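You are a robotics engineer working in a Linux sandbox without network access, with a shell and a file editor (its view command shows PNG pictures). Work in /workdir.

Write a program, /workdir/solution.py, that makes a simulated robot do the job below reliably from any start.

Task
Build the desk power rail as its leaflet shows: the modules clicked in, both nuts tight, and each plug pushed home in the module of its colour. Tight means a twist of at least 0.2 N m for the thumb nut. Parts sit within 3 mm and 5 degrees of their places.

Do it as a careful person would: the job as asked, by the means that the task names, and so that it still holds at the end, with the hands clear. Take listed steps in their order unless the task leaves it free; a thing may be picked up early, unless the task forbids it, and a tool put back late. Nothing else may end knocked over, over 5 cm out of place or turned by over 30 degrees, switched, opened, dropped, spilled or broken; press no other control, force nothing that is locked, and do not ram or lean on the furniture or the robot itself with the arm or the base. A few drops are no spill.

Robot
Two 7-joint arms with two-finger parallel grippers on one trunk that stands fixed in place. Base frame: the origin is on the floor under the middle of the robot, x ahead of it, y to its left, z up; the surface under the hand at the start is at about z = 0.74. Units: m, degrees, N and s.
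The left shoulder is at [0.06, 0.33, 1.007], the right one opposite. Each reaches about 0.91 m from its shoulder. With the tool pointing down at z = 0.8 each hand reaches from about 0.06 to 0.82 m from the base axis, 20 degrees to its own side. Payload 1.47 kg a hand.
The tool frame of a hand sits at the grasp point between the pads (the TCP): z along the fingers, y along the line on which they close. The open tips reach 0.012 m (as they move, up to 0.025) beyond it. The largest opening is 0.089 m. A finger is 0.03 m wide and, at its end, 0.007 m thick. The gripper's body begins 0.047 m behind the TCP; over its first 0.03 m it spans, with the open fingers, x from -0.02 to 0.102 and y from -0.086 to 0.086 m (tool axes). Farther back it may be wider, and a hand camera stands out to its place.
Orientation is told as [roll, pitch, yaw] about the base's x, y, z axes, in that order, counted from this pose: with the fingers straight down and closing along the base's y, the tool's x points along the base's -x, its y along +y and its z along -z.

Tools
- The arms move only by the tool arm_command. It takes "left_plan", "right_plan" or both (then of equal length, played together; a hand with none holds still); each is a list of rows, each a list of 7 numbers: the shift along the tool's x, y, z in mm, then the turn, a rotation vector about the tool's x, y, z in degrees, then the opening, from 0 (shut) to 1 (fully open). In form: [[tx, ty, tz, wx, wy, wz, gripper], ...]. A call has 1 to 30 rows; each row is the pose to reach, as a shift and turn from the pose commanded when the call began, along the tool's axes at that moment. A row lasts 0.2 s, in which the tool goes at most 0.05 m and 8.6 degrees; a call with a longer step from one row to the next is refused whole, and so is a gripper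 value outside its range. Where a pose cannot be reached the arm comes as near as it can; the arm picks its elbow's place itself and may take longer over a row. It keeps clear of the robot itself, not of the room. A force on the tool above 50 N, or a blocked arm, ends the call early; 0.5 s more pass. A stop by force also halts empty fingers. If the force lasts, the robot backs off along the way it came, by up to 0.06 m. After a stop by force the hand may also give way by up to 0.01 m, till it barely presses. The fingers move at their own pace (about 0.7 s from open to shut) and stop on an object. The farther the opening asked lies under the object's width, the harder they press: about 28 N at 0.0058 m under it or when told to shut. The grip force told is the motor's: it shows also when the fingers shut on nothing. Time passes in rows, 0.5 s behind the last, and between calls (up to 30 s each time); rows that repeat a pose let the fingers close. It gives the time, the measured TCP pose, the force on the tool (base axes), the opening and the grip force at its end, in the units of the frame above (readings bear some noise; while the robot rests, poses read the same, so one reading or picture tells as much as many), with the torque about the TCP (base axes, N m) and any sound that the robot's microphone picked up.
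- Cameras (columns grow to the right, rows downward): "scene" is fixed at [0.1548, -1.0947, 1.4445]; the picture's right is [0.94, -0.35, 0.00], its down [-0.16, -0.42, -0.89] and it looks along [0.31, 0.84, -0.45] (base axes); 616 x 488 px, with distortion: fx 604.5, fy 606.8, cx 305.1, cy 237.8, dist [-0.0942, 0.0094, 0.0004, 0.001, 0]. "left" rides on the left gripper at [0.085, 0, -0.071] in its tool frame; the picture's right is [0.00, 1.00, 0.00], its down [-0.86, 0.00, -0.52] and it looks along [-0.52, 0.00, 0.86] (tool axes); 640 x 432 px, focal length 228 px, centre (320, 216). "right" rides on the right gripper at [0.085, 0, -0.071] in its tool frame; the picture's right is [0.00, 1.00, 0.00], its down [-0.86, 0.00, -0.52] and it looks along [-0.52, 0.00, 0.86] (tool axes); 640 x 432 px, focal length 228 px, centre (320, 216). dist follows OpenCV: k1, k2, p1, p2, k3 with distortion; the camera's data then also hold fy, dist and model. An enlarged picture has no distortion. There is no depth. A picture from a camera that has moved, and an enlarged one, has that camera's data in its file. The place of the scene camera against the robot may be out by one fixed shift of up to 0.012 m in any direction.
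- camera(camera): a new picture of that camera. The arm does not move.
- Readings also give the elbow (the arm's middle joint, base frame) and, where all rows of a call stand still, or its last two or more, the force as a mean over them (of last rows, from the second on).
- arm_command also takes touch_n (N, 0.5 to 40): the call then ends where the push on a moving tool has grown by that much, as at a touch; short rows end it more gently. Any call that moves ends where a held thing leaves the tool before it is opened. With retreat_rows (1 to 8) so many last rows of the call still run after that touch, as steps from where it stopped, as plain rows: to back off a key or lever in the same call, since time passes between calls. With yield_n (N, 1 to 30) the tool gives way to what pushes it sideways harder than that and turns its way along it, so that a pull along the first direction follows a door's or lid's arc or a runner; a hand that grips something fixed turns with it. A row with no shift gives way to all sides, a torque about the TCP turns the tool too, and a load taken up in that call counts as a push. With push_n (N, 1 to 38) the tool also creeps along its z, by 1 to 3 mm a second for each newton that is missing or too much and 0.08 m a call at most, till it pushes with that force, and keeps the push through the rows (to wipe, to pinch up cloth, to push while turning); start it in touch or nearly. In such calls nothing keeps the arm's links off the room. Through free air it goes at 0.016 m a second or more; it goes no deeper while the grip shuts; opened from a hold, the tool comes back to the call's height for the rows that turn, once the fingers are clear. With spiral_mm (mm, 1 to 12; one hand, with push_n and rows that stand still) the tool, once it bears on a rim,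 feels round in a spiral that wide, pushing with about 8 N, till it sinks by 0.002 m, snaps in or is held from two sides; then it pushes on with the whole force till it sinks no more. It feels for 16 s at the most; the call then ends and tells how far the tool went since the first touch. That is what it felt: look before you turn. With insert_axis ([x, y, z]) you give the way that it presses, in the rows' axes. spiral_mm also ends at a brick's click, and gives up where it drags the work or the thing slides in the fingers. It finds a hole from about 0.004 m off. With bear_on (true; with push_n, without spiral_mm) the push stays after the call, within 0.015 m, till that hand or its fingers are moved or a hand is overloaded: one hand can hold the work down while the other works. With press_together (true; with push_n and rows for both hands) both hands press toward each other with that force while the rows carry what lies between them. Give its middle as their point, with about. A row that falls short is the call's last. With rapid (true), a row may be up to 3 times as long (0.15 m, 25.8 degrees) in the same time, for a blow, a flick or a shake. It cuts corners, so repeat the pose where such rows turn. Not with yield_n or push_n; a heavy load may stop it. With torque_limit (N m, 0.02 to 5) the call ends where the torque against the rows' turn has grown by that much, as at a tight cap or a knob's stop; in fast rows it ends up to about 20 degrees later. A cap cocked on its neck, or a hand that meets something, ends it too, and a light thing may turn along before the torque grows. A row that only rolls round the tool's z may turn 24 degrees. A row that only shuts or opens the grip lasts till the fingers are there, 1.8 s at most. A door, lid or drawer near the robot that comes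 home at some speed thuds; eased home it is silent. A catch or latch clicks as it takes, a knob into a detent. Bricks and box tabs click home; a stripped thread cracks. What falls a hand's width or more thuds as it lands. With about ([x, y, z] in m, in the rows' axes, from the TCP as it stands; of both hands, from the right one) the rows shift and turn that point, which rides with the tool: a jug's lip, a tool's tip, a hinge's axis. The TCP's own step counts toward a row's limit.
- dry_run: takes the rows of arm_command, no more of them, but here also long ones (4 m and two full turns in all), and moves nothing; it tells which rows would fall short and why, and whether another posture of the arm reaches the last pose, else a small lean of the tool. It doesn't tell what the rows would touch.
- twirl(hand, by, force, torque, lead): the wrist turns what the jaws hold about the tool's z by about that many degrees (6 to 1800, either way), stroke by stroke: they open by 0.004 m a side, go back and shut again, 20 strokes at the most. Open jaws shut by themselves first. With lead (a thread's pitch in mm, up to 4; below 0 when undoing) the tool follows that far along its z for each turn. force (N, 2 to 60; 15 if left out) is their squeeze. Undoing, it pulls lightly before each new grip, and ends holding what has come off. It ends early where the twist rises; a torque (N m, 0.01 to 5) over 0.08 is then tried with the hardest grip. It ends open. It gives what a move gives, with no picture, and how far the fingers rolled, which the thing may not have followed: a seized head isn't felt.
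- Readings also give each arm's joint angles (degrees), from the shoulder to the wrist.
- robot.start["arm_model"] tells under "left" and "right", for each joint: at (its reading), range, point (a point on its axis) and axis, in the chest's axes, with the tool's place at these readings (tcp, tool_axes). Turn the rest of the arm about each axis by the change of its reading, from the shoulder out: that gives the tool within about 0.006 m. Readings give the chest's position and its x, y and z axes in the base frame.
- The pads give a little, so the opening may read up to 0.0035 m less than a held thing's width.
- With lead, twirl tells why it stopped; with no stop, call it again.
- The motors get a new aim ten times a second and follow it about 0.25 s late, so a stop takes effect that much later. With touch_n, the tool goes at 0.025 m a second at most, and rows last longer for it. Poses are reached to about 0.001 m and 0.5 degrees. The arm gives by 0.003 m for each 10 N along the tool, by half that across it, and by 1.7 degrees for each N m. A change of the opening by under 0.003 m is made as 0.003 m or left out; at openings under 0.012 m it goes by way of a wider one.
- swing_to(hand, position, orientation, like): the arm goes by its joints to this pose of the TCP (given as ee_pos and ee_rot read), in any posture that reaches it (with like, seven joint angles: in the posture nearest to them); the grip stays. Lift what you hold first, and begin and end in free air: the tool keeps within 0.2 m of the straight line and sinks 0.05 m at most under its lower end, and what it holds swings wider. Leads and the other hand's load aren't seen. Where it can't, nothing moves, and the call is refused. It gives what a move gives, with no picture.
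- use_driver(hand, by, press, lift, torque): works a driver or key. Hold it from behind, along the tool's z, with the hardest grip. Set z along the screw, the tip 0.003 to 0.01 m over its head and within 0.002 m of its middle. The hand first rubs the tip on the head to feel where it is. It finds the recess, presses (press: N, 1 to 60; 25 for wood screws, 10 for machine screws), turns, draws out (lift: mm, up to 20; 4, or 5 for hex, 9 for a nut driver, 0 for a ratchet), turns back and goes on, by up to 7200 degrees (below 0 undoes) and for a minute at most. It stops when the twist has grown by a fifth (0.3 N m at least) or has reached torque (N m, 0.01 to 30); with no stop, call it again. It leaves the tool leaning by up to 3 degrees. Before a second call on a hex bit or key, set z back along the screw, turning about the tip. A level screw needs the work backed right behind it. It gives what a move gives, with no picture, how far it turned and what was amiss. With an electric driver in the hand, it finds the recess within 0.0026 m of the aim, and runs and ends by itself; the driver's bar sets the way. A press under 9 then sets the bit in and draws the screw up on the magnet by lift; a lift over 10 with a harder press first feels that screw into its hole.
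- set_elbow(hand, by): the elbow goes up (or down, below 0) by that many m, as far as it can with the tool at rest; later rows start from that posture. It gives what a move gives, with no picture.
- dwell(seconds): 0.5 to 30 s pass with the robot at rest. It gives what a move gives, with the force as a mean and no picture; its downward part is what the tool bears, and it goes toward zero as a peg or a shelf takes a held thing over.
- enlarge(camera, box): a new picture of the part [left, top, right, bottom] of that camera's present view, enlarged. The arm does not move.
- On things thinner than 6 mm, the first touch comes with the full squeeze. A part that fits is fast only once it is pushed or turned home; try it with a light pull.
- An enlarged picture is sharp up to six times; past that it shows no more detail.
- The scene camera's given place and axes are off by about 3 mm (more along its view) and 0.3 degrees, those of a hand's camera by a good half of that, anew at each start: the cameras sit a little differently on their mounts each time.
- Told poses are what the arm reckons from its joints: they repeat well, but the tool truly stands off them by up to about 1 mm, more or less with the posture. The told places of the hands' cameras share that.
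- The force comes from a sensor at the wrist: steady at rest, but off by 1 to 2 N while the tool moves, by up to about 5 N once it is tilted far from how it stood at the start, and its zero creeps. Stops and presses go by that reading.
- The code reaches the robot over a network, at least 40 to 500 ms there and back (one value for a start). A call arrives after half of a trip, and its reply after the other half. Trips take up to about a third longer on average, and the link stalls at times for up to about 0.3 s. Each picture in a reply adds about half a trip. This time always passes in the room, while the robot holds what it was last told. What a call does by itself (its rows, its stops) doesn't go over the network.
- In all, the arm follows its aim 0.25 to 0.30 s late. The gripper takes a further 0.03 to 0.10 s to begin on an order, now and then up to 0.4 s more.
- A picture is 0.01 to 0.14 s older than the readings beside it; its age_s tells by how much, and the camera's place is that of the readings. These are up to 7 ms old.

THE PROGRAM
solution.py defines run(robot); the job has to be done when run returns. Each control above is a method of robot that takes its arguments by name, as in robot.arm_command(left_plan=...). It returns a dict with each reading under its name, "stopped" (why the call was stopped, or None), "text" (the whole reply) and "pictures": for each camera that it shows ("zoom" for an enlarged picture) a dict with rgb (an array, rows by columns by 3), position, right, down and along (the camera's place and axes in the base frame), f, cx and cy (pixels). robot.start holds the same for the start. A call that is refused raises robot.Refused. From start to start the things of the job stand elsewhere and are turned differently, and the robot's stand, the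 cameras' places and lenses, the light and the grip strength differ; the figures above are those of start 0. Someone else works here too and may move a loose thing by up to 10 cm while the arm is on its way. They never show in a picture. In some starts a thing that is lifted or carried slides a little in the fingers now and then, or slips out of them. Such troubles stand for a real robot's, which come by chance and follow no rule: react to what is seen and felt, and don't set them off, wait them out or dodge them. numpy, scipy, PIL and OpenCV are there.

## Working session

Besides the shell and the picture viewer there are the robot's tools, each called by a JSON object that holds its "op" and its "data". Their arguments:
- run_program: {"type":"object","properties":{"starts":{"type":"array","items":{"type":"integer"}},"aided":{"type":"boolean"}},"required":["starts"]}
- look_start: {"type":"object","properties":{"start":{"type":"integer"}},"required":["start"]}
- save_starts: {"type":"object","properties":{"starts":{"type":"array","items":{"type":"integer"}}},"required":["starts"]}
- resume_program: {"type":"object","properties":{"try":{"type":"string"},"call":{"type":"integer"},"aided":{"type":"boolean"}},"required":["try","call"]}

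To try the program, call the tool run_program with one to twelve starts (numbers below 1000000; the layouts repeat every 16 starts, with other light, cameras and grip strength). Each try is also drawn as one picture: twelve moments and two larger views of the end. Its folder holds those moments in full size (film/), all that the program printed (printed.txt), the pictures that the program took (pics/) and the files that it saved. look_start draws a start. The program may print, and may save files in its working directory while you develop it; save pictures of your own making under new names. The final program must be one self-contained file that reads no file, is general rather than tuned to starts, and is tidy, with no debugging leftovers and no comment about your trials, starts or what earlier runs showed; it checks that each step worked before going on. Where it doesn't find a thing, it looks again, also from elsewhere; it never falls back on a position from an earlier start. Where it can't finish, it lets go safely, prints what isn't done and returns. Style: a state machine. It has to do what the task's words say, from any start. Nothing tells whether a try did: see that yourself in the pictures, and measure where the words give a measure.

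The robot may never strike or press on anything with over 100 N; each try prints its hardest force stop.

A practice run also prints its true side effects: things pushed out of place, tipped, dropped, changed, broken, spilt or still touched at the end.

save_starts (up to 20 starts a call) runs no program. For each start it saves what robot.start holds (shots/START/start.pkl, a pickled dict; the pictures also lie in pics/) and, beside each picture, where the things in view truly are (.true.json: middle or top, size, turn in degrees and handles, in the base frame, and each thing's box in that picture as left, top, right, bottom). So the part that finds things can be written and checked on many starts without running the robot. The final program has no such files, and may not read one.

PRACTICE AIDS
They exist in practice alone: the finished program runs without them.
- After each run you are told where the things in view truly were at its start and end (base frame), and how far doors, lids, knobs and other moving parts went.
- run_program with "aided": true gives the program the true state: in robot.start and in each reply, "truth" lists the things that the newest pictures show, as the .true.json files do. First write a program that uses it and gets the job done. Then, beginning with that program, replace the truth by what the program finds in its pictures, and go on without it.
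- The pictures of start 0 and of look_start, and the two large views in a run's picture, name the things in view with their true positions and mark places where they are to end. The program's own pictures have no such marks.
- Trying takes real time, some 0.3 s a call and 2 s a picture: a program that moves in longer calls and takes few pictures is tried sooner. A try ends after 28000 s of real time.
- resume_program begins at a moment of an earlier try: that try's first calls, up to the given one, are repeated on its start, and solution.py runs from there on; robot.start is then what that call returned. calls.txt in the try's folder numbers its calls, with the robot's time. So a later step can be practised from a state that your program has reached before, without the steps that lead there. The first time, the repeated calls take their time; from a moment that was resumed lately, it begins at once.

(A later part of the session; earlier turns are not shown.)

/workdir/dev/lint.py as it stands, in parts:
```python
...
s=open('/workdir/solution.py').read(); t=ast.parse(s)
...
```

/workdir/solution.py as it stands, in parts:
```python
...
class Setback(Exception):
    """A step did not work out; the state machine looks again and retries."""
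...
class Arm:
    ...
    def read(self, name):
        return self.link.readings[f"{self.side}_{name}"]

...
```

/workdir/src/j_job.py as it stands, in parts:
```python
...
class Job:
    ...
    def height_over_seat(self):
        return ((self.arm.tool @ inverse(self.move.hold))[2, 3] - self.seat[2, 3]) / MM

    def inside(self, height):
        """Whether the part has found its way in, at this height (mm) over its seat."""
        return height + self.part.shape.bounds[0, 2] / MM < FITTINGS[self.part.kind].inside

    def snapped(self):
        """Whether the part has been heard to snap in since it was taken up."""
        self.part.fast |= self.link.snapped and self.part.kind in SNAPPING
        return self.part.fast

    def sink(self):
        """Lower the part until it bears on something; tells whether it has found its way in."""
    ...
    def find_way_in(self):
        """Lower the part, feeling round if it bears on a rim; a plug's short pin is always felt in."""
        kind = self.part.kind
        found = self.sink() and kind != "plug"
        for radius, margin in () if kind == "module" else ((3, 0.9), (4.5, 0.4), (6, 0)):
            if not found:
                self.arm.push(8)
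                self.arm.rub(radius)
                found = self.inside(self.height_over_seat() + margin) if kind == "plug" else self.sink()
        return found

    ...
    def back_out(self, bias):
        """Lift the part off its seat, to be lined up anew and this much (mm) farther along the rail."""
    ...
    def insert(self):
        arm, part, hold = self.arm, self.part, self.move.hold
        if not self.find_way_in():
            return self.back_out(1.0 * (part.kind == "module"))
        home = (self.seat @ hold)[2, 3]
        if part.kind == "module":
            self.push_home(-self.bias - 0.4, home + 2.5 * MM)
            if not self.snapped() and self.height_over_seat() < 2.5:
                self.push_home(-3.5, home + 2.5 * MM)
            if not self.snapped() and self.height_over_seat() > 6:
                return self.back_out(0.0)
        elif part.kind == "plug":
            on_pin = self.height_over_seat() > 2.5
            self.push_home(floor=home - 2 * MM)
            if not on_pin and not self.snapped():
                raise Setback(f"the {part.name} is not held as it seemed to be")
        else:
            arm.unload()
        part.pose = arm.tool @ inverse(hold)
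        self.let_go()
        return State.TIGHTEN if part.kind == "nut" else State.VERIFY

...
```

```bash
cd /workdir && cat src/c_arm.py && cat dev/build.py
```

```text
# ---------------------------------------------------------- arms and cameras

FULL_GAP = 88.8 * MM
ROW_SHIFT, ROW_TURN = 40 * MM, 8.0
GIVE_PER_NEWTON, SPREAD_PER_NEWTON = 0.65 * MM, 0.25 * MM
NOMINAL_MOUNT = pose([0.085, 0, -0.071], np.array([Y, -unit([0.8563, 0, 0.5165]), unit([-0.5165, 0, 0.8563])]).T)


class Setback(Exception):
    """A step did not work out; the state machine looks again and retries."""


class Dropped(Setback):
    """The part has left the fingers."""


class OutOfReach(Setback):
    """The arm fell short of a pose."""


class Refusal(Setback):
    """The robot refused a call, and nothing moved."""


class Picture:
    """A pinhole picture with the pose of its camera and of the hand that took it."""

    def __init__(self, shot, camera, tool, gap, balance=(0.0, 0.0)):
        self.rgb, self.balance = shot["rgb"], np.asarray(balance)
        self.f, self.centre = shot["f"], np.array([shot["cx"], shot["cy"]])
        self.camera, self.tool, self.gap, self.fingers = camera, tool, gap, finger_shape(gap)
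        self.size = np.array(self.rgb.shape[1::-1])
        self.field = EdgeField(self)

    @property
    def eye(self):
        return self.camera[:3, 3]

    def project(self, points):
        local = (np.asarray(points) - self.eye) @ self.camera[:3, :3]
        return self.centre + self.f * local[..., :2] / np.maximum(local[..., 2:], 1e-3) - 0.5


class Link:
    """The robot's calls, keeping the newest readings and whether a snap has been heard."""

    def __init__(self, robot):
        self.robot, self.readings, self.snapped = robot, robot.start, False

    def __call__(self, name, **arguments):
        try:
            reply = getattr(self.robot, name)(**arguments)
        except self.robot.Refused as refusal:
            raise Refusal(f"{name} was refused: {refusal}") from refusal
        if "left_ee_pos" in reply:
            self.readings = reply
        self.snapped |= any(line.startswith("heard") and "snap" in line for line in reply["text"].splitlines())
        return reply


class Arm:
    """One arm with its gripper and camera."""

    def __init__(self, link, side):
        self.link, self.side = link, side
        self.sign = 1 if side == "left" else -1
        start = link.readings
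        chest = pose(start["chest position"], np.array(start["chest axes"]).T)
        self.chain = Kinematics(start["arm_model"][side], chest)
        self.aim, self.opening = self.tool, FULL_GAP
        self.holding, self.arrivals, self.zero = False, 0, np.zeros(3)
        self.home = pose([0.36, self.sign * 0.42, 1.0], hand_down(180))
        self.mount, self.told_mounts, self.balance = NOMINAL_MOUNT, [], np.zeros(2)

    def read(self, name):
        return self.link.readings[f"{self.side}_{name}"]

    @property
    def tool(self):
        R = Rotation.from_euler("xyz", self.read("ee_rot"), degrees=True).as_matrix()
        return pose(self.read("ee_pos"), R @ FINGERS_DOWN)

    @property
    def joints(self):
        return np.radians(self.read("joint angles"))

    @property
    def gap(self):
        return self.read("finger_gap")

    @property
    def pinching(self):
        """Whether the fingers press on something between them."""
        return self.read("gripper_force") > 3 and self.gap > 1.5 * MM

    @property
    def force(self):
        return np.array(self.read("contact_force")) - self.zero

    @property
    def awry(self):
        """Whether the arm has drifted far from its elbow-up posture."""
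        q, slack = self.chain.solve([self.aim])
        return slack[0] > 0 and np.degrees(np.abs(q[0] - self.joints))[[2, 4]].max() > 60

    def play(self, poses, **options):
        """Run through the poses, a row each; tells whether a touch or a search ended the call."""
        while poses:
            start, local = self.aim, [inverse(self.aim) @ T for T in poses[:30]]
            wide = [i for i, T in enumerate(local) if i and np.linalg.norm(rotvec(T[:3, :3])) > 165]
            rows = [[*map(float, T[:3, 3] / MM), *map(float, rotvec(T[:3, :3])), float(self.opening / FULL_GAP)]
                    for T in local[:min(wide, default=30)]]
            reply = self.link("arm_command", **{f"{self.side}_plan": rows}, **options)
            self.aim, poses, stop = poses[len(rows) - 1], poses[len(rows):], reply["stopped"] or ""
            short = "out of reach" in reply["text"]
            if "on the row's line" in stop:
                way = unit((self.aim - start)[:3, 3])
                self.aim = shifted(self.aim, way * (way @ (self.tool - self.aim)[:3, 3]))
            elif stop or short:
                self.aim, self.arrivals = self.tool, 0
            if "left the tool" in stop and self.holding:
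                raise Dropped("the part slipped from the fingers")
            if stop and not options and "left the tool" not in stop or "passed its limit" in stop:
                raise Setback(stop)
            if short:
                raise OutOfReach("a pose was out of reach")
            if stop:
                return True
        return False

    def path(self, goal, start=None, step=ROW_SHIFT, wind=0):
        """Rows on a straight line that start and end gently; `wind` adds whole turns."""
        start = self.aim if start is None else start
        tilts = [align(-Z, T[:3, 2]) for T in (start, goal)]
        yaw = rotvec(tilts[1].T @ goal[:3, :3] @ start[:3, :3].T @ tilts[0])[2] + 360 * wind
        leans = [rotvec(t) for t in tilts]
        shift = goal[:3, 3] - start[:3, 3]
        way, sweep = np.linalg.norm(shift) + 1e-9, abs(yaw) + np.linalg.norm(leans[1] - leans[0]) + 1e-9
        length = max(way / step, sweep / ROW_TURN, 1e-6)
        ease = min(1.0, length * min(3 * MM / way, 1.5 / sweep))
        marks = [0.0]
        while marks[-1] < length - 1e-9:
            left = length - marks[-1]
            marks.append(marks[-1] + (left if left < 1.7 * ease and len(marks) > 1 else
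                                      min(1.0, ease + 1.5 * marks[-1], max(ease, 0.55 * left), left)))
        poses = []
        for s in 1 - np.array(marks[-2::-1]) / length:
            lean = Rotation.from_rotvec(leans[0] + s * (leans[1] - leans[0]), degrees=True).as_matrix()
            poses.append(pose(start[:3, 3] + s * shift, lean @ turn(Z, s * yaw) @ tilts[0].T @ start[:3, :3]))
        return poses

    def arrive(self, poses):
        """Play a path through free air; what the readings show of a drift of the aim is averaged in."""
        for _ in range(3):
            self.play(poses)
            shift, twist = apart(self.tool, poses[-1])
            astray = shift > 2 * MM or twist > 1.2
            self.arrivals = 1 if astray else self.arrivals + 1
            self.aim = blend(self.aim, self.tool, max(1 / self.arrivals, 0.15))
            if not astray:
                break
            poses = self.path(poses[-1])
        self.zero = self.zero + self.force

    def line(self, goal):
        self.arrive(self.path(goal))

    def withdraw(self, shift):
        """Move off by a shift, or by as much of it as is in reach."""
        with contextlib.suppress(OutOfReach):
            self.line(shifted(self.aim, shift))

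    def feel(self, shift, force=4):
        """Shift the tool slowly until it touches something; tells whether it did."""
        return self.play(self.path(shifted(self.aim, shift), step=5 * MM), touch_n=force)

    def bear(self, rows, force):
        """Press straight down with this force, while going through rows that may lead to the side."""
        self.play(rows, push_n=force, insert_axis=(self.aim[:3, :3].T @ -Z).tolist())
        depth = self.tool[2, 3] - self.force[2] * GIVE_PER_NEWTON
        self.aim, self.arrivals = pose([*self.aim[:2, 3], depth], self.aim[:3, :3]), 0

    def sidestep(self, shift):
        return [shifted(self.aim, share * shift) for share in (0.4, 0.7, 0.9, 1, 1)]

    def push(self, force, aside=0.0):
        """Press down, making up for the arm's outward give under load and easing off what presses sideways."""
        load = self.force * (self.force[2] > 1)
        inward = unit((self.chain.shoulder - self.aim[:3, 3]) * [1, 1, 0])
        shift = inward * SPREAD_PER_NEWTON * (force - load[2]) + load * [1, 1, 0] * 0.3 * MM
        self.bear(self.sidestep(shift + aside), force)

    def rub(self, radius):
        """Press down lightly and go round in a spiral, out to this radius (mm) and back to the middle."""
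        radii = radius * MM * (1 - np.abs(np.linspace(-1, 1, round(10 * radius))))
        self.bear([shifted(self.aim, r * turn(Z, 45 * k) @ X) for k, r in enumerate([*radii[1:], 0])], 8)

    def unload(self):
        """Take back the arm's wind-up after a push."""
        self.bear(self.sidestep((self.tool - self.aim)[:3, 3] * [1, 1, 0]), 2)

    def set_opening(self, gap):
        gap = float(np.clip(gap, 0, FULL_GAP))
        if abs(gap - self.opening) > 1 * MM:
            self.opening = gap
            self.play([self.aim])

    def follows(self, poses):
        """The least slack of the joints along these poses, from the present posture."""
        q, least = self.joints[None], []
        for T in poses[::-3][::-1]:
            q, miss = self.chain.converge(T[None], q, 4, settle=0.02)
            least.append(self.chain.slack(q)[0] if miss[0] < 2 * MM else -90.0)
        return min(least[len(least) // 4:])

    def swing(self, goal):
        q, _ = self.chain.solve([goal])
        euler = Rotation.from_matrix(goal[:3, :3] @ FINGERS_DOWN).as_euler("xyz", degrees=True)
        reply = self.link("swing_to", hand=self.side, position=goal[:3, 3].tolist(),
                          orientation=euler.tolist(), like=np.degrees(q[0]).tolist())
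        self.aim = self.tool if reply["stopped"] else goal

    def untangle(self, rise):
        """Draw back into free air and, if there is a way, swing into the elbow-up posture this far over home."""
        self.withdraw(max(0.96 + rise - self.aim[2, 3], 0.01) * Z)
        self.withdraw(min(0.5 - self.aim[0, 3], -0.01) * X)
        with contextlib.suppress(Refusal):
            self.swing(shifted(self.home, rise * Z))

    def twirl(self, degrees, **options):
        """Turn a nut stroke by stroke; tells whether the twist rose to the torque asked for."""
        reply = self.link("twirl", hand=self.side, by=degrees, **options)
        self.aim, self.opening, self.arrivals = self.tool, self.gap, 0
        return "rose to the torque" in reply["text"]

    def wrap(self, shot):
        axes = np.array([shot["right"], shot["down"], shot["along"]]).T
        told = pose(shot["position"], Rotation.from_matrix(axes).as_matrix())
        self.told_mounts.append(inverse(self.tool) @ told)
        mounts = np.array(self.told_mounts)
        mean = pose(mounts[:, :3, 3].mean(axis=0), Rotation.from_matrix(mounts[:, :3, :3]).mean().as_matrix())
        tool = told @ inverse(mean)
        return Picture(shot, tool @ self.mount, tool, self.gap, self.balance)

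    def picture(self, pixel=(320, 216), zoom=1.0):
        """A picture, enlarged round a pixel of the full view."""
        if zoom <= 1:
            return self.wrap(self.link("camera", camera=self.side)["pictures"][self.side])
        half = np.array([320, 216]) / zoom
        middle = np.clip(pixel, half, np.array([640, 432]) - half)
        box = [*map(float, middle - half), *map(float, middle + half)]
        return self.wrap(self.link("enlarge", camera=self.side, box=box)["pictures"]["zoom"])

    def close_up(self, point, span):
        """A picture that shows about `span` metres from top to bottom round the point."""
        local = apply(inverse(self.tool @ self.mount), point)
        zoom = np.clip(432 * local[2] / (228 * span), 1.0, 6.0)
        return self.picture(np.array([320, 216]) + 228 * local[:2] / local[2], zoom)

    def calibrate(self):
        """Find how the camera sits on the hand, from the edges of the open finger tips."""
        pictures = [self.picture((column, 300), 4) for column in (210, 430)]
        for picture in pictures:
            picture.camera = NOMINAL_MOUNT
        starts = [pose(NOMINAL_MOUNT[:3, 2] * k * MM) for k in (-3, 0, 3)]
        leeway = (5, 5, 5, 0.15, 0.15, 0.15)
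        score, T = max((fit(FINGER_TIPS, T, pictures, WIDE + FINE, leeway)[::-1] for T in starts), key=first)
        if score > 0.3:
            self.mount = inverse(T) @ NOMINAL_MOUNT
        return score > 0.3
import glob,sys,pickle,base64
src=''.join(open(f).read() for f in sorted(glob.glob('/workdir/src/[a-j]_*.py')))
if 'final' not in sys.argv:
    w=open('/workdir/dev/wrap.py').read()
    for a in sys.argv[1:]:
        if a.endswith('.pkl'):
            s=pickle.load(open(a,'rb')); n=int(a.split('start')[1].split('/')[0])%16
            st=pickle.load(open(f'/workdir/shots/{n}/start.pkl','rb')); st={k:v for k,v in st.items() if k not in('pictures','truth')}
            w=w.replace('RESUME = None','RESUME = %r'%base64.b64encode(pickle.dumps((s,st))).decode()); print('resume at call',s['calls'],s['state'])
        elif a.endswith('.py'): w+=open(a).read()
    src+=w
open('/workdir/solution.py','w').write(src)
compile(src,'solution.py','exec')
```

```bash
cd /workdir && cp -r src /tmp/src_050 && python3 - <<'E'
p='src/j_job.py'; s=open(p).read()
old='''                found = self.inside(self.height_over_seat() + margin) if kind == "plug" else self.sink()
'''
new='''                doubt = margin - 0.5 * self.tries
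                found = self.inside(self.height_over_seat() + doubt) if kind == "plug" else self.sink()
'''
assert old in s; s=s.replace(old,new)
old='''                raise Setback(f"the {part.name} is not held as it seemed to be")
'''
new=old+'''            if not self.snapped() and not self.inside(self.height_over_seat() + 0.5):
                return self.back_out(0.0)
'''
assert old in s; s=s.replace(old,new)
open(p,'w').write(s)
E
grep -n "FITTINGS" -B1 -A8 src/f_kit.py | head -40; python3 dev/build.py final && python3 dev/lint.py; cp solution.py /tmp/solution_051.py; wc -l solution.py; grep -n "open(\|pickle\|truth" solution.py
```

```text
unused ['__call__', '__init__', 'choose', 'finish', 'insert', 'locate', 'pick', 'prepare', 'press', 'recover', 'set_down', 'survey', 'tighten', 'verify']
no_screens {'picture'}
lines >120: 0 >130: 0 120
2336 solution.py
```

```bash
cd /workdir && grep -n "^FITTINGS" -B4 -A8 solution.py; grep -n "def no_screens" -A4 solution.py
```

```text
1529-# For each kind of part: the axes along which the fingers may close as it goes in, how far the hand may
1530-# lean then, and the heights (mm) above its seat at which it is lined up, under which its lowest point has
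1531-# found the way in, and under which it is home.
1532-Fitting = collections.namedtuple("Fitting", "axes lean entry inside home")
1533:FITTINGS = {"module": Fitting("y", 16, 32, 10.5, 1.8), "block": Fitting("xy", 21, 42, 6, 5),
1534-            "fascia": Fitting("y", 11, 29, 2.2, 2.2), "nut": Fitting("xy", 26, 17, 8.5, 1.8),
1535-            "plug": Fitting("xy", 61, 21, -1.5, 2.2)}
1536-
1537-# `hold` is the tool's pose in the part's frame, `goal` the pose that the part is to be given.
1538-Move = collections.namedtuple("Move", "part arm hold width opening goal final")
1539-
1540-
1541-def hand_boxes(gap, opening=None):
631:def no_screens(picture):
632-    return ()
633-
634-
635-def unscreened(picture, points, screens):
```

{"op": "run_program", "data": {"starts": [283,284,285,286,287,288,289,290,291,292,293,294]}}

```text
start 283: the program ran to its end; ended at 2388 s after 847 calls; force stops 0; side effects: none; picture: runs/051_start283/film.png
truly, at the start (base frame, m): end block middle [0.751, -0.09, 0.769], turned -166.0 degrees; end block middle [0.705, -0.145, 0.769], turned -90.0 degrees; rail fascia middle [0.625, 0.065, 0.763], turned -90.0 degrees; switch module middle [0.625, 0.302, 0.774], turned -1.0 degrees; white socket module middle [0.469, 0.425, 0.772], turned 38.0 degrees; white socket module middle [0.617, 0.486, 0.763], turned -98.0 degrees; red socket module middle [0.707, 0.136, 0.772], turned 54.0 degrees; blank module middle [0.689, -0.212, 0.769], turned 125.0 degrees; usb module middle [0.535, -0.227, 0.769], turned -41.0 degrees; phone module middle [0.589, -0.311, 0.769], turned -128.0 degrees; network module middle [0.408, -0.277, 0.754], turned -152.0 degrees; audio module middle [0.692, -0.356, 0.754], turned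 -108.0 degrees; video module middle [0.674, -0.262, 0.769], turned -104.0 degrees; thumb nut middle [0.465, -0.192, 0.765], turned -164.0 degrees; thumb nut middle [0.738, -0.272, 0.765], turned -35.0 degrees; red charger middle [0.71, 0.365, 0.787], turned -90.0 degrees
truly, at the end (base frame, m): end block middle [0.529, -0.117, 0.774], turned 90.0 degrees; rail fascia middle [0.529, 0.065, 0.782], turned -90.0 degrees; switch module middle [0.53, 0.202, 0.779], turned -90.0 degrees; white socket module middle [0.53, 0.11, 0.777], turned 90.0 degrees; white socket module middle [0.53, 0.156, 0.777], turned -90.0 degrees; red socket module middle [0.53, 0.064, 0.777], turned -90.0 degrees; blank module middle [0.53, 0.03, 0.777], turned 90.0 degrees; usb module middle [0.529, 0.007, 0.777], turned -90.0 degrees; phone module middle [0.529, -0.016, 0.777], turned -90.0 degrees; network module middle [0.529, -0.039, 0.777], turned -90.0 degrees; audio module middle [0.529, -0.062, 0.777], turned -90.0 degrees; video module middle [0.529, -0.085, 0.777], turned -90.0 degrees; thumb nut middle [0.53, 0.246, 0.795], turned -57.0 degrees; thumb nut middle [0.529, -0.116, 0.795], turned 84.0 degrees; red charger middle [0.53, 0.064, 0.8], turned -90.0 degrees; orange usb stick middle [0.53, 0.007, 0.8], turned -90.0 degrees
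The power rail is built.

start 284: the program ran to its end; ended at 2158 s after 836 calls; force stops 0; side effects: none; picture: runs/051_start284/film.png
truly, at the start (base frame, m): end block middle [0.727, -0.116, 0.769], turned 44.0 degrees; end block middle [0.75, 0.006, 0.769], turned -89.0 degrees; rail fascia middle [0.625, 0.015, 0.763], turned -90.0 degrees; switch module middle [0.437, 0.308, 0.767], turned 120.0 degrees; white socket module middle [0.54, 0.275, 0.772], turned 12.0 degrees; white socket module middle [0.578, 0.361, 0.772], turned -107.0 degrees; red socket module middle [0.685, 0.382, 0.772], turned -22.0 degrees; blank module middle [0.474, -0.408, 0.754], turned -106.0 degrees; usb module middle [0.767, -0.32, 0.769], turned -2.0 degrees; phone module middle [0.639, -0.371, 0.769], turned -91.0 degrees; network module middle [0.475, -0.244, 0.769], turned -168.0 degrees; audio module middle [0.652, -0.245, 0.769], turned 17.0 degrees; video module middle [0.563, -0.344, 0.769], turned -139.0 degrees; thumb nut middle [0.589, -0.25, 0.765], turned -100.0 degrees; thumb nut middle [0.769, -0.385, 0.752], turned -12.0 degrees; red charger middle [0.71, 0.315, 0.787], turned -90.0 degrees
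truly, at the end (base frame, m): end block middle [0.529, -0.167, 0.774], turned -90.0 degrees; rail fascia middle [0.529, 0.014, 0.782], turned -90.0 degrees; switch module middle [0.529, 0.152, 0.779], turned -90.0 degrees; white socket module middle [0.529, 0.06, 0.777], turned -90.0 degrees; white socket module middle [0.529, 0.106, 0.777], turned -90.0 degrees; red socket module middle [0.529, 0.014, 0.777], turned -90.0 degrees; blank module middle [0.529, -0.02, 0.777], turned -90.0 degrees; usb module middle [0.529, -0.043, 0.777], turned -90.0 degrees; phone module middle [0.529, -0.066, 0.777], turned -90.0 degrees; network module middle [0.529, -0.089, 0.777], turned -90.0 degrees; audio module middle [0.529, -0.112, 0.777], turned -90.0 degrees; video module middle [0.529, -0.135, 0.777], turned -90.0 degrees; thumb nut middle [0.529, 0.196, 0.795], turned 40.0 degrees; thumb nut middle [0.529, -0.166, 0.795], turned -123.0 degrees; red charger middle [0.53, 0.014, 0.8], turned -90.0 degrees; orange usb stick middle [0.529, -0.043, 0.8], turned -90.0 degrees
The power rail is built.

start 285: the program ran to its end; ended at 2208 s after 936 calls; force stops 0; side effects: none; picture: runs/051_start285/film.png
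truly, at the start (base frame, m): end block middle [0.712, -0.03, 0.769], turned -153.0 degrees; end block middle [0.732, -0.109, 0.769], turned -8.0 degrees; rail fascia middle [0.625, -0.035, 0.763], turned -90.0 degrees; switch module middle [0.433, 0.272, 0.765], turned 170.0 degrees; white socket module middle [0.735, 0.348, 0.772], turned 76.0 degrees; white socket module middle [0.578, 0.205, 0.772], turned -87.0 degrees; red socket module middle [0.456, 0.145, 0.772], turned -9.0 degrees; blank module middle [0.757, -0.37, 0.769], turned -16.0 degrees; usb module middle [0.738, -0.444, 0.761], turned -86.0 degrees; phone module middle [0.586, -0.408, 0.769], turned -69.0 degrees; network module middle [0.461, -0.315, 0.769], turned 160.0 degrees; audio module middle [0.64, -0.32, 0.769], turned 125.0 degrees; video module middle [0.51, -0.447, 0.751], turned 93.0 degrees; thumb nut middle [0.662, -0.418, 0.765], turned -66.0 degrees; thumb nut middle [0.757, -0.195, 0.765], turned -11.0 degrees; red charger middle [0.71, 0.265, 0.787], turned -90.0 degrees
truly, at the end (base frame, m): end block middle [0.53, 0.146, 0.774], turned 90.0 degrees; end block middle [0.529, -0.217, 0.774], turned 90.0 degrees; rail fascia middle [0.53, -0.036, 0.782], turned -90.0 degrees; switch module middle [0.53, 0.102, 0.779], turned 90.0 degrees; white socket module middle [0.53, 0.057, 0.777], turned 90.0 degrees; white socket module middle [0.53, 0.01, 0.777], turned 90.0 degrees; red socket module middle [0.53, -0.035, 0.777], turned -90.0 degrees; blank module middle [0.53, -0.069, 0.777], turned -90.0 degrees; usb module middle [0.53, -0.092, 0.777], turned -90.0 degrees; phone module middle [0.53, -0.116, 0.777], turned -90.0 degrees; network module middle [0.53, -0.139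, 0.777], turned -90.0 degrees; audio module middle [0.53, -0.162, 0.777], turned -90.0 degrees; video module middle [0.53, -0.184, 0.777], turned -90.0 degrees; thumb nut middle [0.53, -0.216, 0.795], turned -31.0 degrees; thumb nut middle [0.53, 0.146, 0.795], turned 109.0 degrees; red charger middle [0.53, -0.035, 0.8], turned -90.0 degrees
Setback with the usb module, could not line the part up over its seat: the part slipped from the fingers.
Setback with the audio module, could not set the part on the table for a better grasp: the part slipped from the fingers.
Setback with the video module, could not line the part up over its seat: the part slipped from the fingers.
The power rail is built.

start 286: the program ran to its end; ended at 3010 s after 1062 calls; force stops 0; side effects: none; picture: runs/051_start286/film.png
truly, at the start (base frame, m): end block middle [0.693, -0.139, 0.769], turned 151.0 degrees; end block middle [0.698, -0.039, 0.769], turned -46.0 degrees; rail fascia middle [0.625, 0.015, 0.763], turned -90.0 degrees; switch module middle [0.389, 0.307, 0.756], turned 79.0 degrees; white socket module middle [0.469, 0.376, 0.772], turned -55.0 degrees; white socket module middle [0.622, 0.351, 0.772], turned 59.0 degrees; red socket module middle [0.441, 0.177, 0.766], turned -29.0 degrees; blank module middle [0.596, -0.373, 0.769], turned -89.0 degrees; usb module middle [0.62, -0.296, 0.769], turned 132.0 degrees; phone module middle [0.758, -0.312, 0.769], turned -15.0 degrees; network module middle [0.671, -0.321, 0.769], turned -180.0 degrees; audio module middle [0.712, -0.407, 0.754], turned -51.0 degrees; video module middle [0.464, -0.405, 0.754], turned -79.0 degrees; thumb nut middle [0.684, -0.244, 0.765], turned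 54.0 degrees; thumb nut middle [0.563, -0.277, 0.765], turned 149.0 degrees; red charger middle [0.71, 0.315, 0.787], turned -90.0 degrees
truly, at the end (base frame, m): end block middle [0.529, -0.167, 0.774], turned -90.0 degrees; rail fascia middle [0.529, 0.015, 0.782], turned -90.0 degrees; white socket module middle [0.53, 0.106, 0.777], turned 90.0 degrees; white socket module middle [0.53, 0.06, 0.777], turned 90.0 degrees; red socket module middle [0.53, 0.014, 0.777], turned -90.0 degrees; blank module middle [0.53, -0.021, 0.777], turned 90.0 degrees; usb module middle [0.53, -0.043, 0.777], turned -90.0 degrees; phone module middle [0.53, -0.066, 0.777], turned -90.0 degrees; network module middle [0.53, -0.09, 0.777], turned -90.0 degrees; audio module middle [0.529, -0.112, 0.777], turned -90.0 degrees; video module middle [0.529, -0.135, 0.777], turned -90.0 degrees; thumb nut middle [0.529, -0.167, 0.795], turned 123.0 degrees; red charger middle [0.529, 0.014, 0.8], turned -90.0 degrees; orange usb stick middle [0.53, -0.043, 0.8], turned -90.0 degrees; blue network tester middle [0.53, -0.089, 0.8], turned -90.0 degrees; purple video stick middle [0.529, -0.135, 0.806], turned -90.0 degrees
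Setback with the second thumb nut, could not take up the leaflet's next step: the second thumb nut is not to be seen.
Setback with the second thumb nut, could not screw a nut tight: the nut does not come tight.
Setback with the second thumb nut, could not line the part up over its seat: the part slipped from the fingers.
Setback with the second thumb nut, could not screw a nut tight: the nut does not come tight.
The power rail is built.

start 287: the program did not end by itself; ended at 1135 s after 554 calls; force stops 0; side effects: pr block0 is still touched; picture: runs/051_start287/film.png
truly, at the start (base frame, m): end block middle [0.741, -0.015, 0.769], turned -158.0 degrees; end block middle [0.746, 0.053, 0.769], turned 53.0 degrees; rail fascia middle [0.625, 0.065, 0.763], turned -90.0 degrees; switch module middle [0.613, 0.492, 0.764], turned -89.0 degrees; white socket module middle [0.474, 0.431, 0.772], turned 161.0 degrees; white socket module middle [0.515, 0.347, 0.772], turned -92.0 degrees; red socket module middle [0.691, 0.141, 0.772], turned 98.0 degrees; blank module middle [0.428, -0.242, 0.751], turned -33.0 degrees; usb module middle [0.6, -0.245, 0.772], turned -90.0 degrees; phone module middle [0.765, -0.307, 0.769], turned -73.0 degrees; network module middle [0.53, -0.22, 0.769], turned 143.0 degrees; audio module middle [0.657, -0.225, 0.769], turned 18.0 degrees; video module middle [0.51, -0.3, 0.772], turned -90.0 degrees; thumb nut middle [0.585, -0.302, 0.765], turned -130.0 degrees; thumb nut middle [0.667, -0.304, 0.765], turned -51.0 degrees; red charger middle [0.71, 0.365, 0.787], turned -90.0 degrees
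truly, at the end (base frame, m): end block middle [0.529, -0.116, 0.785], turned -90.0 degrees; end block middle [0.53, 0.246, 0.774], turned 90.0 degrees; rail fascia middle [0.625, 0.065, 0.763], turned -90.0 degrees; switch module middle [0.53, 0.202, 0.78], turned 90.0 degrees; white socket module middle [0.53, 0.156, 0.778], turned -90.0 degrees; white socket module middle [0.53, 0.11, 0.777], turned 90.0 degrees; red socket module middle [0.53, 0.064, 0.778], turned -90.0 degrees; blank module middle [0.53, 0.03, 0.777], turned 90.0 degrees; usb module middle [0.53, 0.008, 0.777], turned -90.0 degrees; phone module middle [0.53, -0.015, 0.777], turned -90.0 degrees; network module middle [0.529, -0.039, 0.777], turned -91.0 degrees; audio module middle [0.529, -0.061, 0.777], turned -90.0 degrees; video module middle [0.53, -0.085, 0.777], turned -90.0 degrees; thumb nut middle [0.585, -0.302, 0.765], turned -130.0 degrees; thumb nut middle [0.667, -0.304, 0.765], turned -51.0 degrees; red charger middle [0.71, 0.365, 0.787], turned -90.0 degrees
Setback with the second white socket module, could not take the part: the second white socket module has moved.
Setback with the second white socket module, could not look closely at the part: the second white socket module is not where it was seen.
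Setback with the first end block, could not line the part up over its seat: the part slipped from the fingers.

start 288: the program ran to its end; ended at 2125 s after 817 calls; force stops 0; side effects: none; picture: runs/051_start288/film.png
truly, at the start (base frame, m): end block middle [0.526, -0.182, 0.769], turned 132.0 degrees; end block middle [0.743, -0.161, 0.769], turned 17.0 degrees; rail fascia middle [0.625, 0.065, 0.763], turned -90.0 degrees; switch module middle [0.688, 0.444, 0.774], turned 78.0 degrees; white socket module middle [0.605, 0.445, 0.772], turned 3.0 degrees; white socket module middle [0.705, 0.105, 0.772], turned -58.0 degrees; red socket module middle [0.462, 0.286, 0.772], turned -161.0 degrees; blank module middle [0.693, -0.338, 0.763], turned -90.0 degrees; usb module middle [0.43, -0.219, 0.759], turned -172.0 degrees; phone module middle [0.596, -0.378, 0.751], turned -3.0 degrees; network module middle [0.746, -0.322, 0.769], turned -105.0 degrees; audio module middle [0.593, -0.247, 0.769], turned 88.0 degrees; video module middle [0.522, -0.285, 0.769], turned 66.0 degrees; thumb nut middle [0.681, -0.211, 0.765], turned 28.0 degrees; thumb nut middle [0.755, -0.257, 0.765], turned 51.0 degrees; red charger middle [0.71, 0.365, 0.787], turned -90.0 degrees
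truly, at the end (base frame, m): end block middle [0.53, -0.116, 0.774], turned 90.0 degrees; rail fascia middle [0.529, 0.066, 0.782], turned -90.0 degrees; switch module middle [0.529, 0.202, 0.779], turned -90.0 degrees; white socket module middle [0.529, 0.156, 0.777], turned 90.0 degrees; white socket module middle [0.529, 0.11, 0.777], turned 90.0 degrees; red socket module middle [0.529, 0.064, 0.777], turned -90.0 degrees; blank module middle [0.529, 0.03, 0.777], turned 90.0 degrees; usb module middle [0.529, 0.007, 0.777], turned -90.0 degrees; phone module middle [0.529, -0.016, 0.777], turned -90.0 degrees; network module middle [0.529, -0.039, 0.777], turned -90.0 degrees; audio module middle [0.529, -0.062, 0.777], turned -90.0 degrees; video module middle [0.529, -0.084, 0.777], turned -90.0 degrees; thumb nut middle [0.529, 0.246, 0.795], turned 146.0 degrees; thumb nut middle [0.529, -0.116, 0.795], turned -11.0 degrees; red charger middle [0.529, 0.064, 0.8], turned -90.0 degrees; orange usb stick middle [0.53, 0.007, 0.8], turned -90.0 degrees
Setback with the video module, could not take the part: the video module has moved.
Setback with the video module, could not look closely at the part: the video module is not where it was seen.
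The power rail is built.

start 289: the program ran to its end; ended at 1957 s after 795 calls; force stops 1, the hardest at 50 N; side effects: none; picture: runs/051_start289/film.png
truly, at the start (base frame, m): end block middle [0.75, -0.197, 0.769], turned -22.0 degrees; end block middle [0.731, -0.086, 0.769], turned 47.0 degrees; rail fascia middle [0.625, -0.085, 0.763], turned -90.0 degrees; switch module middle [0.597, 0.241, 0.774], turned 164.0 degrees; white socket module middle [0.671, 0.301, 0.772], turned 81.0 degrees; white socket module middle [0.458, 0.118, 0.772], turned 167.0 degrees; red socket module middle [0.696, -0.011, 0.772], turned -45.0 degrees; blank module middle [0.458, -0.411, 0.769], turned 171.0 degrees; usb module middle [0.747, -0.513, 0.754], turned -113.0 degrees; phone module middle [0.417, -0.358, 0.754], turned -150.0 degrees; network module middle [0.51, -0.34, 0.772], turned -90.0 degrees; audio module middle [0.509, -0.452, 0.769], turned 179.0 degrees; video module middle [0.733, -0.345, 0.769], turned -57.0 degrees; thumb nut middle [0.65, -0.389, 0.765], turned -40.0 degrees; thumb nut middle [0.664, -0.468, 0.765], turned 21.0 degrees; red charger middle [0.71, 0.215, 0.787], turned -90.0 degrees
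truly, at the end (base frame, m): end block middle [0.529, -0.266, 0.774], turned 90.0 degrees; end block middle [0.53, 0.095, 0.774], turned -90.0 degrees; rail fascia middle [0.529, -0.084, 0.782], turned -90.0 degrees; switch module middle [0.53, 0.053, 0.779], turned -90.0 degrees; white socket module middle [0.53, 0.006, 0.777], turned -90.0 degrees; white socket module middle [0.53, -0.039, 0.777], turned -90.0 degrees; red socket module middle [0.53, -0.085, 0.777], turned -90.0 degrees; blank module middle [0.53, -0.12, 0.777], turned -90.0 degrees; usb module middle [0.53, -0.143, 0.777], turned -90.0 degrees; phone module middle [0.529, -0.166, 0.777], turned -90.0 degrees; network module middle [0.529, -0.189, 0.777], turned -90.0 degrees; audio module middle [0.529, -0.212, 0.777], turned -90.0 degrees; video module middle [0.529, -0.235, 0.777], turned -90.0 degrees; thumb nut middle [0.53, 0.096, 0.795], turned 75.0 degrees; thumb nut middle [0.529, -0.266, 0.795], turned 140.0 degrees; red charger middle [0.529, -0.085, 0.8], turned -90.0 degrees
Setback with the first white socket module, could not line the part up over its seat: the part slipped from the fingers.
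Setback with the network module, could not press the part home with the finger tips: stopped in row 3 (right hand): the force on the tool passed its limit at 50 N (the readings are from after the stop); the commanded pose is now the measured one.
The power rail is built.

start 290: the simulator could not run this start; take another

start 291: the program ran to its end; ended at 1969 s after 778 calls; force stops 0; side effects: none; picture: runs/051_start291/film.png
truly, at the start (base frame, m): end block middle [0.751, -0.136, 0.769], turned 144.0 degrees; end block middle [0.737, -0.013, 0.769], turned 70.0 degrees; rail fascia middle [0.625, 0.065, 0.763], turned -90.0 degrees; switch module middle [0.485, 0.408, 0.774], turned 89.0 degrees; white socket module middle [0.68, 0.425, 0.772], turned -104.0 degrees; white socket module middle [0.611, 0.31, 0.772], turned -34.0 degrees; red socket module middle [0.7, 0.133, 0.772], turned -56.0 degrees; blank module middle [0.59, -0.246, 0.769], turned -152.0 degrees; usb module middle [0.659, -0.303, 0.769], turned 31.0 degrees; phone module middle [0.751, -0.339, 0.763], turned -90.0 degrees; network module middle [0.51, -0.19, 0.772], turned -90.0 degrees; audio module middle [0.6, -0.19, 0.772], turned -90.0 degrees; video module middle [0.488, -0.315, 0.769], turned -98.0 degrees; thumb nut middle [0.651, -0.205, 0.765], turned 180.0 degrees; thumb nut middle [0.746, -0.228, 0.765], turned 135.0 degrees; red charger middle [0.71, 0.365, 0.787], turned -90.0 degrees
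truly, at the end (base frame, m): end block middle [0.529, -0.116, 0.774], turned -90.0 degrees; end block middle [0.531, 0.246, 0.774], turned 90.0 degrees; rail fascia middle [0.53, 0.065, 0.782], turned -90.0 degrees; switch module middle [0.53, 0.202, 0.779], turned -90.0 degrees; white socket module middle [0.53, 0.156, 0.777], turned -90.0 degrees; white socket module middle [0.53, 0.111, 0.777], turned 90.0 degrees; red socket module middle [0.53, 0.064, 0.777], turned -90.0 degrees; blank module middle [0.53, 0.03, 0.777], turned 90.0 degrees; usb module middle [0.53, 0.007, 0.777], turned -90.0 degrees; phone module middle [0.53, -0.016, 0.777], turned -90.0 degrees; network module middle [0.53, -0.039, 0.777], turned -90.0 degrees; audio module middle [0.53, -0.062, 0.777], turned -90.0 degrees; video module middle [0.529, -0.085, 0.777], turned -90.0 degrees; thumb nut middle [0.531, 0.246, 0.795], turned -76.0 degrees; thumb nut middle [0.529, -0.116, 0.795], turned -119.0 degrees; red charger middle [0.53, 0.064, 0.8], turned -90.0 degrees
Setback with the second white socket module, could not take the part: the second white socket module has moved.
Setback with the second white socket module, could not look closely at the part: the second white socket module is not where it was seen.
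The power rail is built.

start 292: the program ran to its end; ended at 2056 s after 777 calls; force stops 0; side effects: none; picture: runs/051_start292/film.png
truly, at the start (base frame, m): end block middle [0.749, -0.14, 0.769], turned 14.0 degrees; end block middle [0.705, -0.245, 0.769], turned -90.0 degrees; rail fascia middle [0.625, -0.035, 0.763], turned -90.0 degrees; switch module middle [0.628, 0.242, 0.774], turned -118.0 degrees; white socket module middle [0.43, 0.192, 0.762], turned 79.0 degrees; white socket module middle [0.574, 0.354, 0.772], turned -12.0 degrees; red socket module middle [0.7, 0.041, 0.772], turned -72.0 degrees; blank module middle [0.463, -0.34, 0.769], turned 179.0 degrees; usb module middle [0.683, -0.335, 0.769], turned 39.0 degrees; phone module middle [0.736, -0.405, 0.769], turned -36.0 degrees; network module middle [0.6, -0.442, 0.751], turned -97.0 degrees; audio module middle [0.573, -0.356, 0.769], turned -70.0 degrees; video module middle [0.456, -0.399, 0.769], turned 171.0 degrees; thumb nut middle [0.733, -0.348, 0.765], turned 5.0 degrees; thumb nut middle [0.761, -0.23, 0.765], turned -1.0 degrees; red charger middle [0.71, 0.265, 0.787], turned -90.0 degrees
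truly, at the end (base frame, m): end block middle [0.531, 0.145, 0.774], turned -90.0 degrees; end block middle [0.53, -0.216, 0.774], turned -90.0 degrees; rail fascia middle [0.53, -0.036, 0.782], turned -90.0 degrees; switch module middle [0.531, 0.102, 0.779], turned 90.0 degrees; white socket module middle [0.53, 0.01, 0.777], turned -90.0 degrees; white socket module middle [0.531, 0.056, 0.777], turned 90.0 degrees; red socket module middle [0.53, -0.036, 0.777], turned -90.0 degrees; blank module middle [0.53, -0.07, 0.777], turned 90.0 degrees; usb module middle [0.53, -0.093, 0.777], turned -90.0 degrees; phone module middle [0.53, -0.116, 0.777], turned -90.0 degrees; network module middle [0.53, -0.139, 0.777], turned -90.0 degrees; audio module middle [0.53, -0.162, 0.777], turned -90.0 degrees; video module middle [0.53, -0.185, 0.777], turned -90.0 degrees; thumb nut middle [0.53, -0.216, 0.795], turned 121.0 degrees; thumb nut middle [0.531, 0.146, 0.795], turned -45.0 degrees; red charger middle [0.53, -0.036, 0.8], turned -90.0 degrees
The power rail is built.

start 293: the simulator could not run this start; take another

start 294: the program ran to its end; ended at 1961 s after 799 calls; force stops 0; side effects: none; picture: runs/051_start294/film.png
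truly, at the start (base frame, m): end block middle [0.743, -0.209, 0.769], turned 166.0 degrees; end block middle [0.707, -0.28, 0.769], turned -11.0 degrees; rail fascia middle [0.61, -0.111, 0.763], turned -87.0 degrees; switch module middle [0.52, 0.227, 0.774], turned 150.0 degrees; white socket module middle [0.684, 0.336, 0.763], turned -82.0 degrees; white socket module middle [0.458, 0.133, 0.772], turned 19.0 degrees; red socket module middle [0.456, -0.044, 0.772], turned -36.0 degrees; blank module middle [0.508, -0.49, 0.762], turned -90.0 degrees; usb module middle [0.392, -0.331, 0.751], turned 170.0 degrees; phone module middle [0.685, -0.467, 0.769], turned -104.0 degrees; network module middle [0.742, -0.469, 0.769], turned -92.0 degrees; audio module middle [0.746, -0.396, 0.769], turned -33.0 degrees; video module middle [0.444, -0.492, 0.751], turned -150.0 degrees; thumb nut middle [0.567, -0.359, 0.765], turned 93.0 degrees; thumb nut middle [0.616, -0.41, 0.765], turned -2.0 degrees; red charger middle [0.71, 0.215, 0.787], turned -90.0 degrees
truly, at the end (base frame, m): end block middle [0.53, 0.095, 0.774], turned 90.0 degrees; end block middle [0.53, -0.266, 0.774], turned -90.0 degrees; rail fascia middle [0.53, -0.086, 0.782], turned -90.0 degrees; switch module middle [0.531, 0.052, 0.779], turned -90.0 degrees; white socket module middle [0.531, 0.006, 0.777], turned 90.0 degrees; white socket module middle [0.53, -0.04, 0.777], turned -90.0 degrees; red socket module middle [0.53, -0.085, 0.777], turned -90.0 degrees; blank module middle [0.53, -0.119, 0.777], turned -90.0 degrees; usb module middle [0.53, -0.143, 0.777], turned -90.0 degrees; phone module middle [0.53, -0.166, 0.777], turned -90.0 degrees; network module middle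 [0.53, -0.189, 0.777], turned -90.0 degrees; audio module middle [0.53, -0.212, 0.777], turned -90.0 degrees; video module middle [0.53, -0.235, 0.777], turned -90.0 degrees; thumb nut middle [0.531, 0.096, 0.795], turned -162.0 degrees; thumb nut middle [0.53, -0.266, 0.795], turned 104.0 degrees; red charger middle [0.53, -0.085, 0.8], turned -90.0 degrees
The power rail is built.
```

```bash
cd /workdir && ls -la runs/051_start287 && cat runs/051_start287/printed.txt && tail -25 runs/051_start287/calls.txt | cut -c1-300; ls -la --time-style=full-iso runs/051_start287/pics | tail -6; ls -la --time-style=full-iso runs/051_start*/printed.txt
```

```text
total 1408
drwxr-xr-x   4 agent agent    4096 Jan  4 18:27 .
drwxr-xr-x 173 agent agent    4096 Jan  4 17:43 ..
-rw-r--r--   1 agent agent   12584 Jan  1  1970 calls.txt
drwxr-xr-x   2 agent agent    4096 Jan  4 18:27 film
-rw-r--r--   1 agent agent 1269853 Jan  1  1970 film.png
drwxr-xr-x   2 agent agent   12288 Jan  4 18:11 pics
-rw-r--r--   1 agent agent     361 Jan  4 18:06 printed.txt
-rw-r--r--   1 agent agent  120165 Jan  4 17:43 solution.py
Setback with the second white socket module, could not take the part: the second white socket module has moved.
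Setback with the second white socket module, could not look closely at the part: the second white socket module is not where it was seen.
Setback with the first end block, could not line the part up over its seat: the part slipped from the fingers.
530 1043.4 s arm_command
531 1044.4 s arm_command
532 1048.6 s arm_command
533 1049.9 s arm_command
534 1050.0 s enlarge
535 1052.6 s arm_command
536 1052.7 s enlarge
537 1056.9 s arm_command
538 1061.0 s arm_command
539 1061.2 s enlarge
540 1064.3 s arm_command
541 1064.5 s enlarge
542 1077.1 s arm_command
543 1077.6 s enlarge
544 1081.0 s arm_command
545 1082.9 s arm_command
546 1084.8 s arm_command
547 1086.4 s arm_command
548 1090.0 s arm_command
549 1090.2 s enlarge
550 1093.6 s arm_command
551 1093.7 s enlarge
552 1124.9 s arm_command
553 1131.9 s arm_command
554 1134.8 s arm_command
-rw-r--r-- 1 agent agent    200 1970-01-01 00:00:00.000000000 +0000 595_zoom.json
-rw-r--r-- 1 agent agent 304763 1970-01-01 00:00:00.000000000 +0000 595_zoom.png
-rw-r--r-- 1 agent agent    198 1970-01-01 00:00:00.000000000 +0000 601_zoom.json
-rw-r--r-- 1 agent agent 301908 1970-01-01 00:00:00.000000000 +0000 601_zoom.png
-rw-r--r-- 1 agent agent    199 1970-01-01 00:00:00.000000000 +0000 604_zoom.json
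-rw-r--r-- 1 agent agent 301982 1970-01-01 00:00:00.000000000 +0000 604_zoom.png
-rw-r--r-- 1 agent agent  25 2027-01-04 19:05:35.398491509 +0000 runs/051_start283/printed.txt
-rw-r--r-- 1 agent agent  25 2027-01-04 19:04:54.742490023 +0000 runs/051_start284/printed.txt
-rw-r--r-- 1 agent agent 361 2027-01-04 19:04:52.338489935 +0000 runs/051_start285/printed.txt
-rw-r--r-- 1 agent agent 441 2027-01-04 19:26:24.218537152 +0000 runs/051_start286/printed.txt
-rw-r--r-- 1 agent agent 361 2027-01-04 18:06:26.008860364 +0000 runs/051_start287/printed.txt
-rw-r--r-- 1 agent agent 219 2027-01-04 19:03:48.066487586 +0000 runs/051_start288/printed.txt
-rw-r--r-- 1 agent agent 393 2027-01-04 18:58:55.214476883 +0000 runs/051_start289/printed.txt
-rw-r--r-- 1 agent agent 600 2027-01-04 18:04:17.917867969 +0000 runs/051_start290/printed.txt
-rw-r--r-- 1 agent agent 275 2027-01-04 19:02:21.602484426 +0000 runs/051_start291/printed.txt
-rw-r--r-- 1 agent agent  25 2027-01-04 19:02:05.026483820 +0000 runs/051_start292/printed.txt
-rw-r--r-- 1 agent agent 205 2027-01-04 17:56:00.814988228 +0000 runs/051_start293/printed.txt
-rw-r--r-- 1 agent agent  25 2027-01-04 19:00:44.570480879 +0000 runs/051_start294/printed.txt
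```

View /workdir/runs/051_start287/film.png

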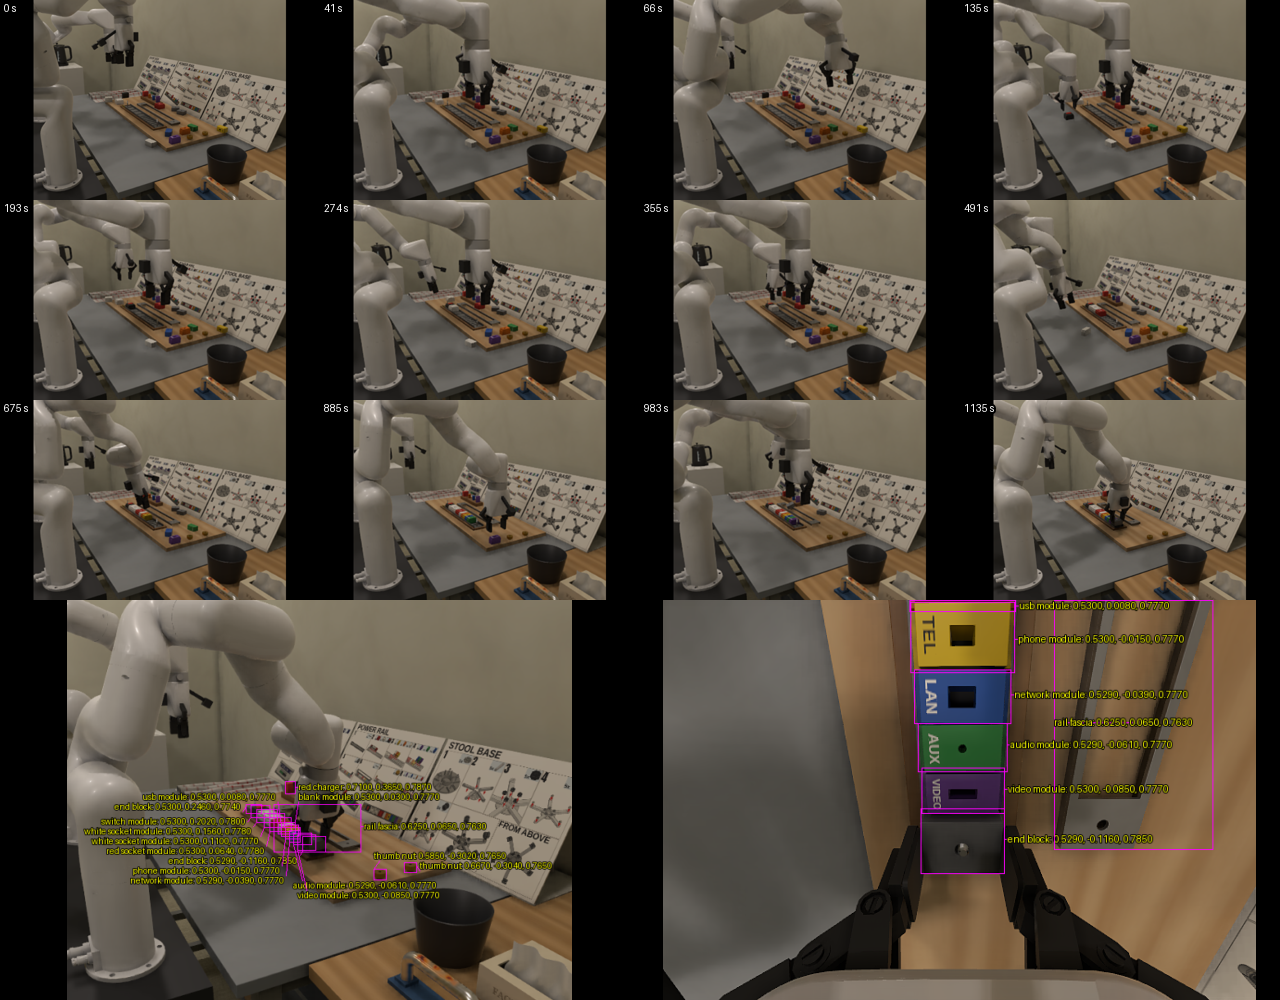

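```bash
cd /workdir && for s in 290 293; do echo "== $s"; ls runs/051_start$s; cat runs/051_start$s/printed.txt; tail -3 runs/051_start$s/calls.txt 2>/dev/null; ls runs/051_start$s/pics | tail -2; done; for s in 267 268; do echo "== $s"; ls -d runs/*_start$s; ls -la --time-style=full-iso runs/*_start$s; cat runs/*_start$s/printed.txt; done; free -m; nproc; cat /sys/fs/cgroup/memory.max /sys/fs/cgroup/memory.peak /sys/fs/cgroup/memory.events 2>/dev/null; df -h /workdir /tmp; du -sh runs; dmesg 2>/dev/null | tail -5; ulimit -a
```

```text
== 290
pics
printed.txt
solution.py
Setback with the second white socket module, could not take the part: the second white socket module has moved.
Setback with the second white socket module, could not look closely at the part: the second white socket module is not where it was seen.
Setback with the usb module, could not set the part on the table for a better grasp: the part slipped from the fingers.
Setback with the usb module, could not take up the leaflet's next step: the usb module is not to be seen.
Setback with the network module, could not set the part on the table for a better grasp: the part slipped from the fingers.
662_zoom.json
662_zoom.png
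== 293
pics
printed.txt
solution.py
Setback with the red socket module, could not line the part up over its seat: the part has slid in the fingers.
Setback with the blank module, could not take the part: the fingers missed the blank module.
614_zoom.json
614_zoom.png
== 267
runs/045_start267
total 184
drwxr-xr-x   4 agent agent   4096 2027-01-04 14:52:40.373936874 +0000 .
drwxr-xr-x 173 agent agent   4096 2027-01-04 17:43:35.814311702 +0000 ..
drwxr-xr-x   2 agent agent  36864 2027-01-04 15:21:17.957999650 +0000 .link
drwxr-xr-x   2 agent agent  12288 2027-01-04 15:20:59.763791594 +0000 pics
-rw-r--r--   1 agent agent    121 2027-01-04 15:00:24.997953856 +0000 printed.txt
-rw-r--r--   1 agent agent 119598 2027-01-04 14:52:40.016750577 +0000 solution.py
Setback with the second white socket module, could not take the part: the fingers missed the second white socket module.
== 268
runs/045_start268
total 184
drwxr-xr-x   4 agent agent   4096 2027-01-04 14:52:20.057936132 +0000 .
drwxr-xr-x 173 agent agent   4096 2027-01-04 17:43:35.814311702 +0000 ..
drwxr-xr-x   2 agent agent  36864 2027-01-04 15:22:58.334003319 +0000 .link
drwxr-xr-x   2 agent agent  12288 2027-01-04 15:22:26.082002140 +0000 pics
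-rw-r--r--   1 agent agent    194 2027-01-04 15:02:56.841959405 +0000 printed.txt
-rw-r--r--   1 agent agent 119598 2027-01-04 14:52:19.681532549 +0000 solution.py
Setback with the blank module, could not take the part: the blank module has moved.
Setback with the blank module, could not look closely at the part: the blank module is not where it was seen.
               total        used        free      shared  buff/cache   available
Mem:            3984         385        3621          13         202        3599
Swap:              0           0           0
2
Filesystem      Size  Used Avail Use% Mounted on
/dev/vda        252G   16G   66G  20% /
/dev/vda        252G   16G   66G  20% /
14G	runs
real-time non-blocking time  (microseconds, -R) unlimited
core file size              (blocks, -c) 0
data seg size               (kbytes, -d) unlimited
scheduling priority                 (-e) 0
file size                   (blocks, -f) unlimited
pending signals                     (-i) 15873
max locked memory           (kbytes, -l) 8192
max memory size             (kbytes, -m) unlimited
open files                          (-n) 20000
pipe size                (512 bytes, -p) 8
POSIX message queues         (bytes, -q) 819200
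real-time priority                  (-r) 0
stack size                  (kbytes, -s) 8192
cpu time                   (seconds, -t) unlimited
max user processes                  (-u) 15873
virtual memory              (kbytes, -v) unlimited
file locks                          (-x) unlimited
```

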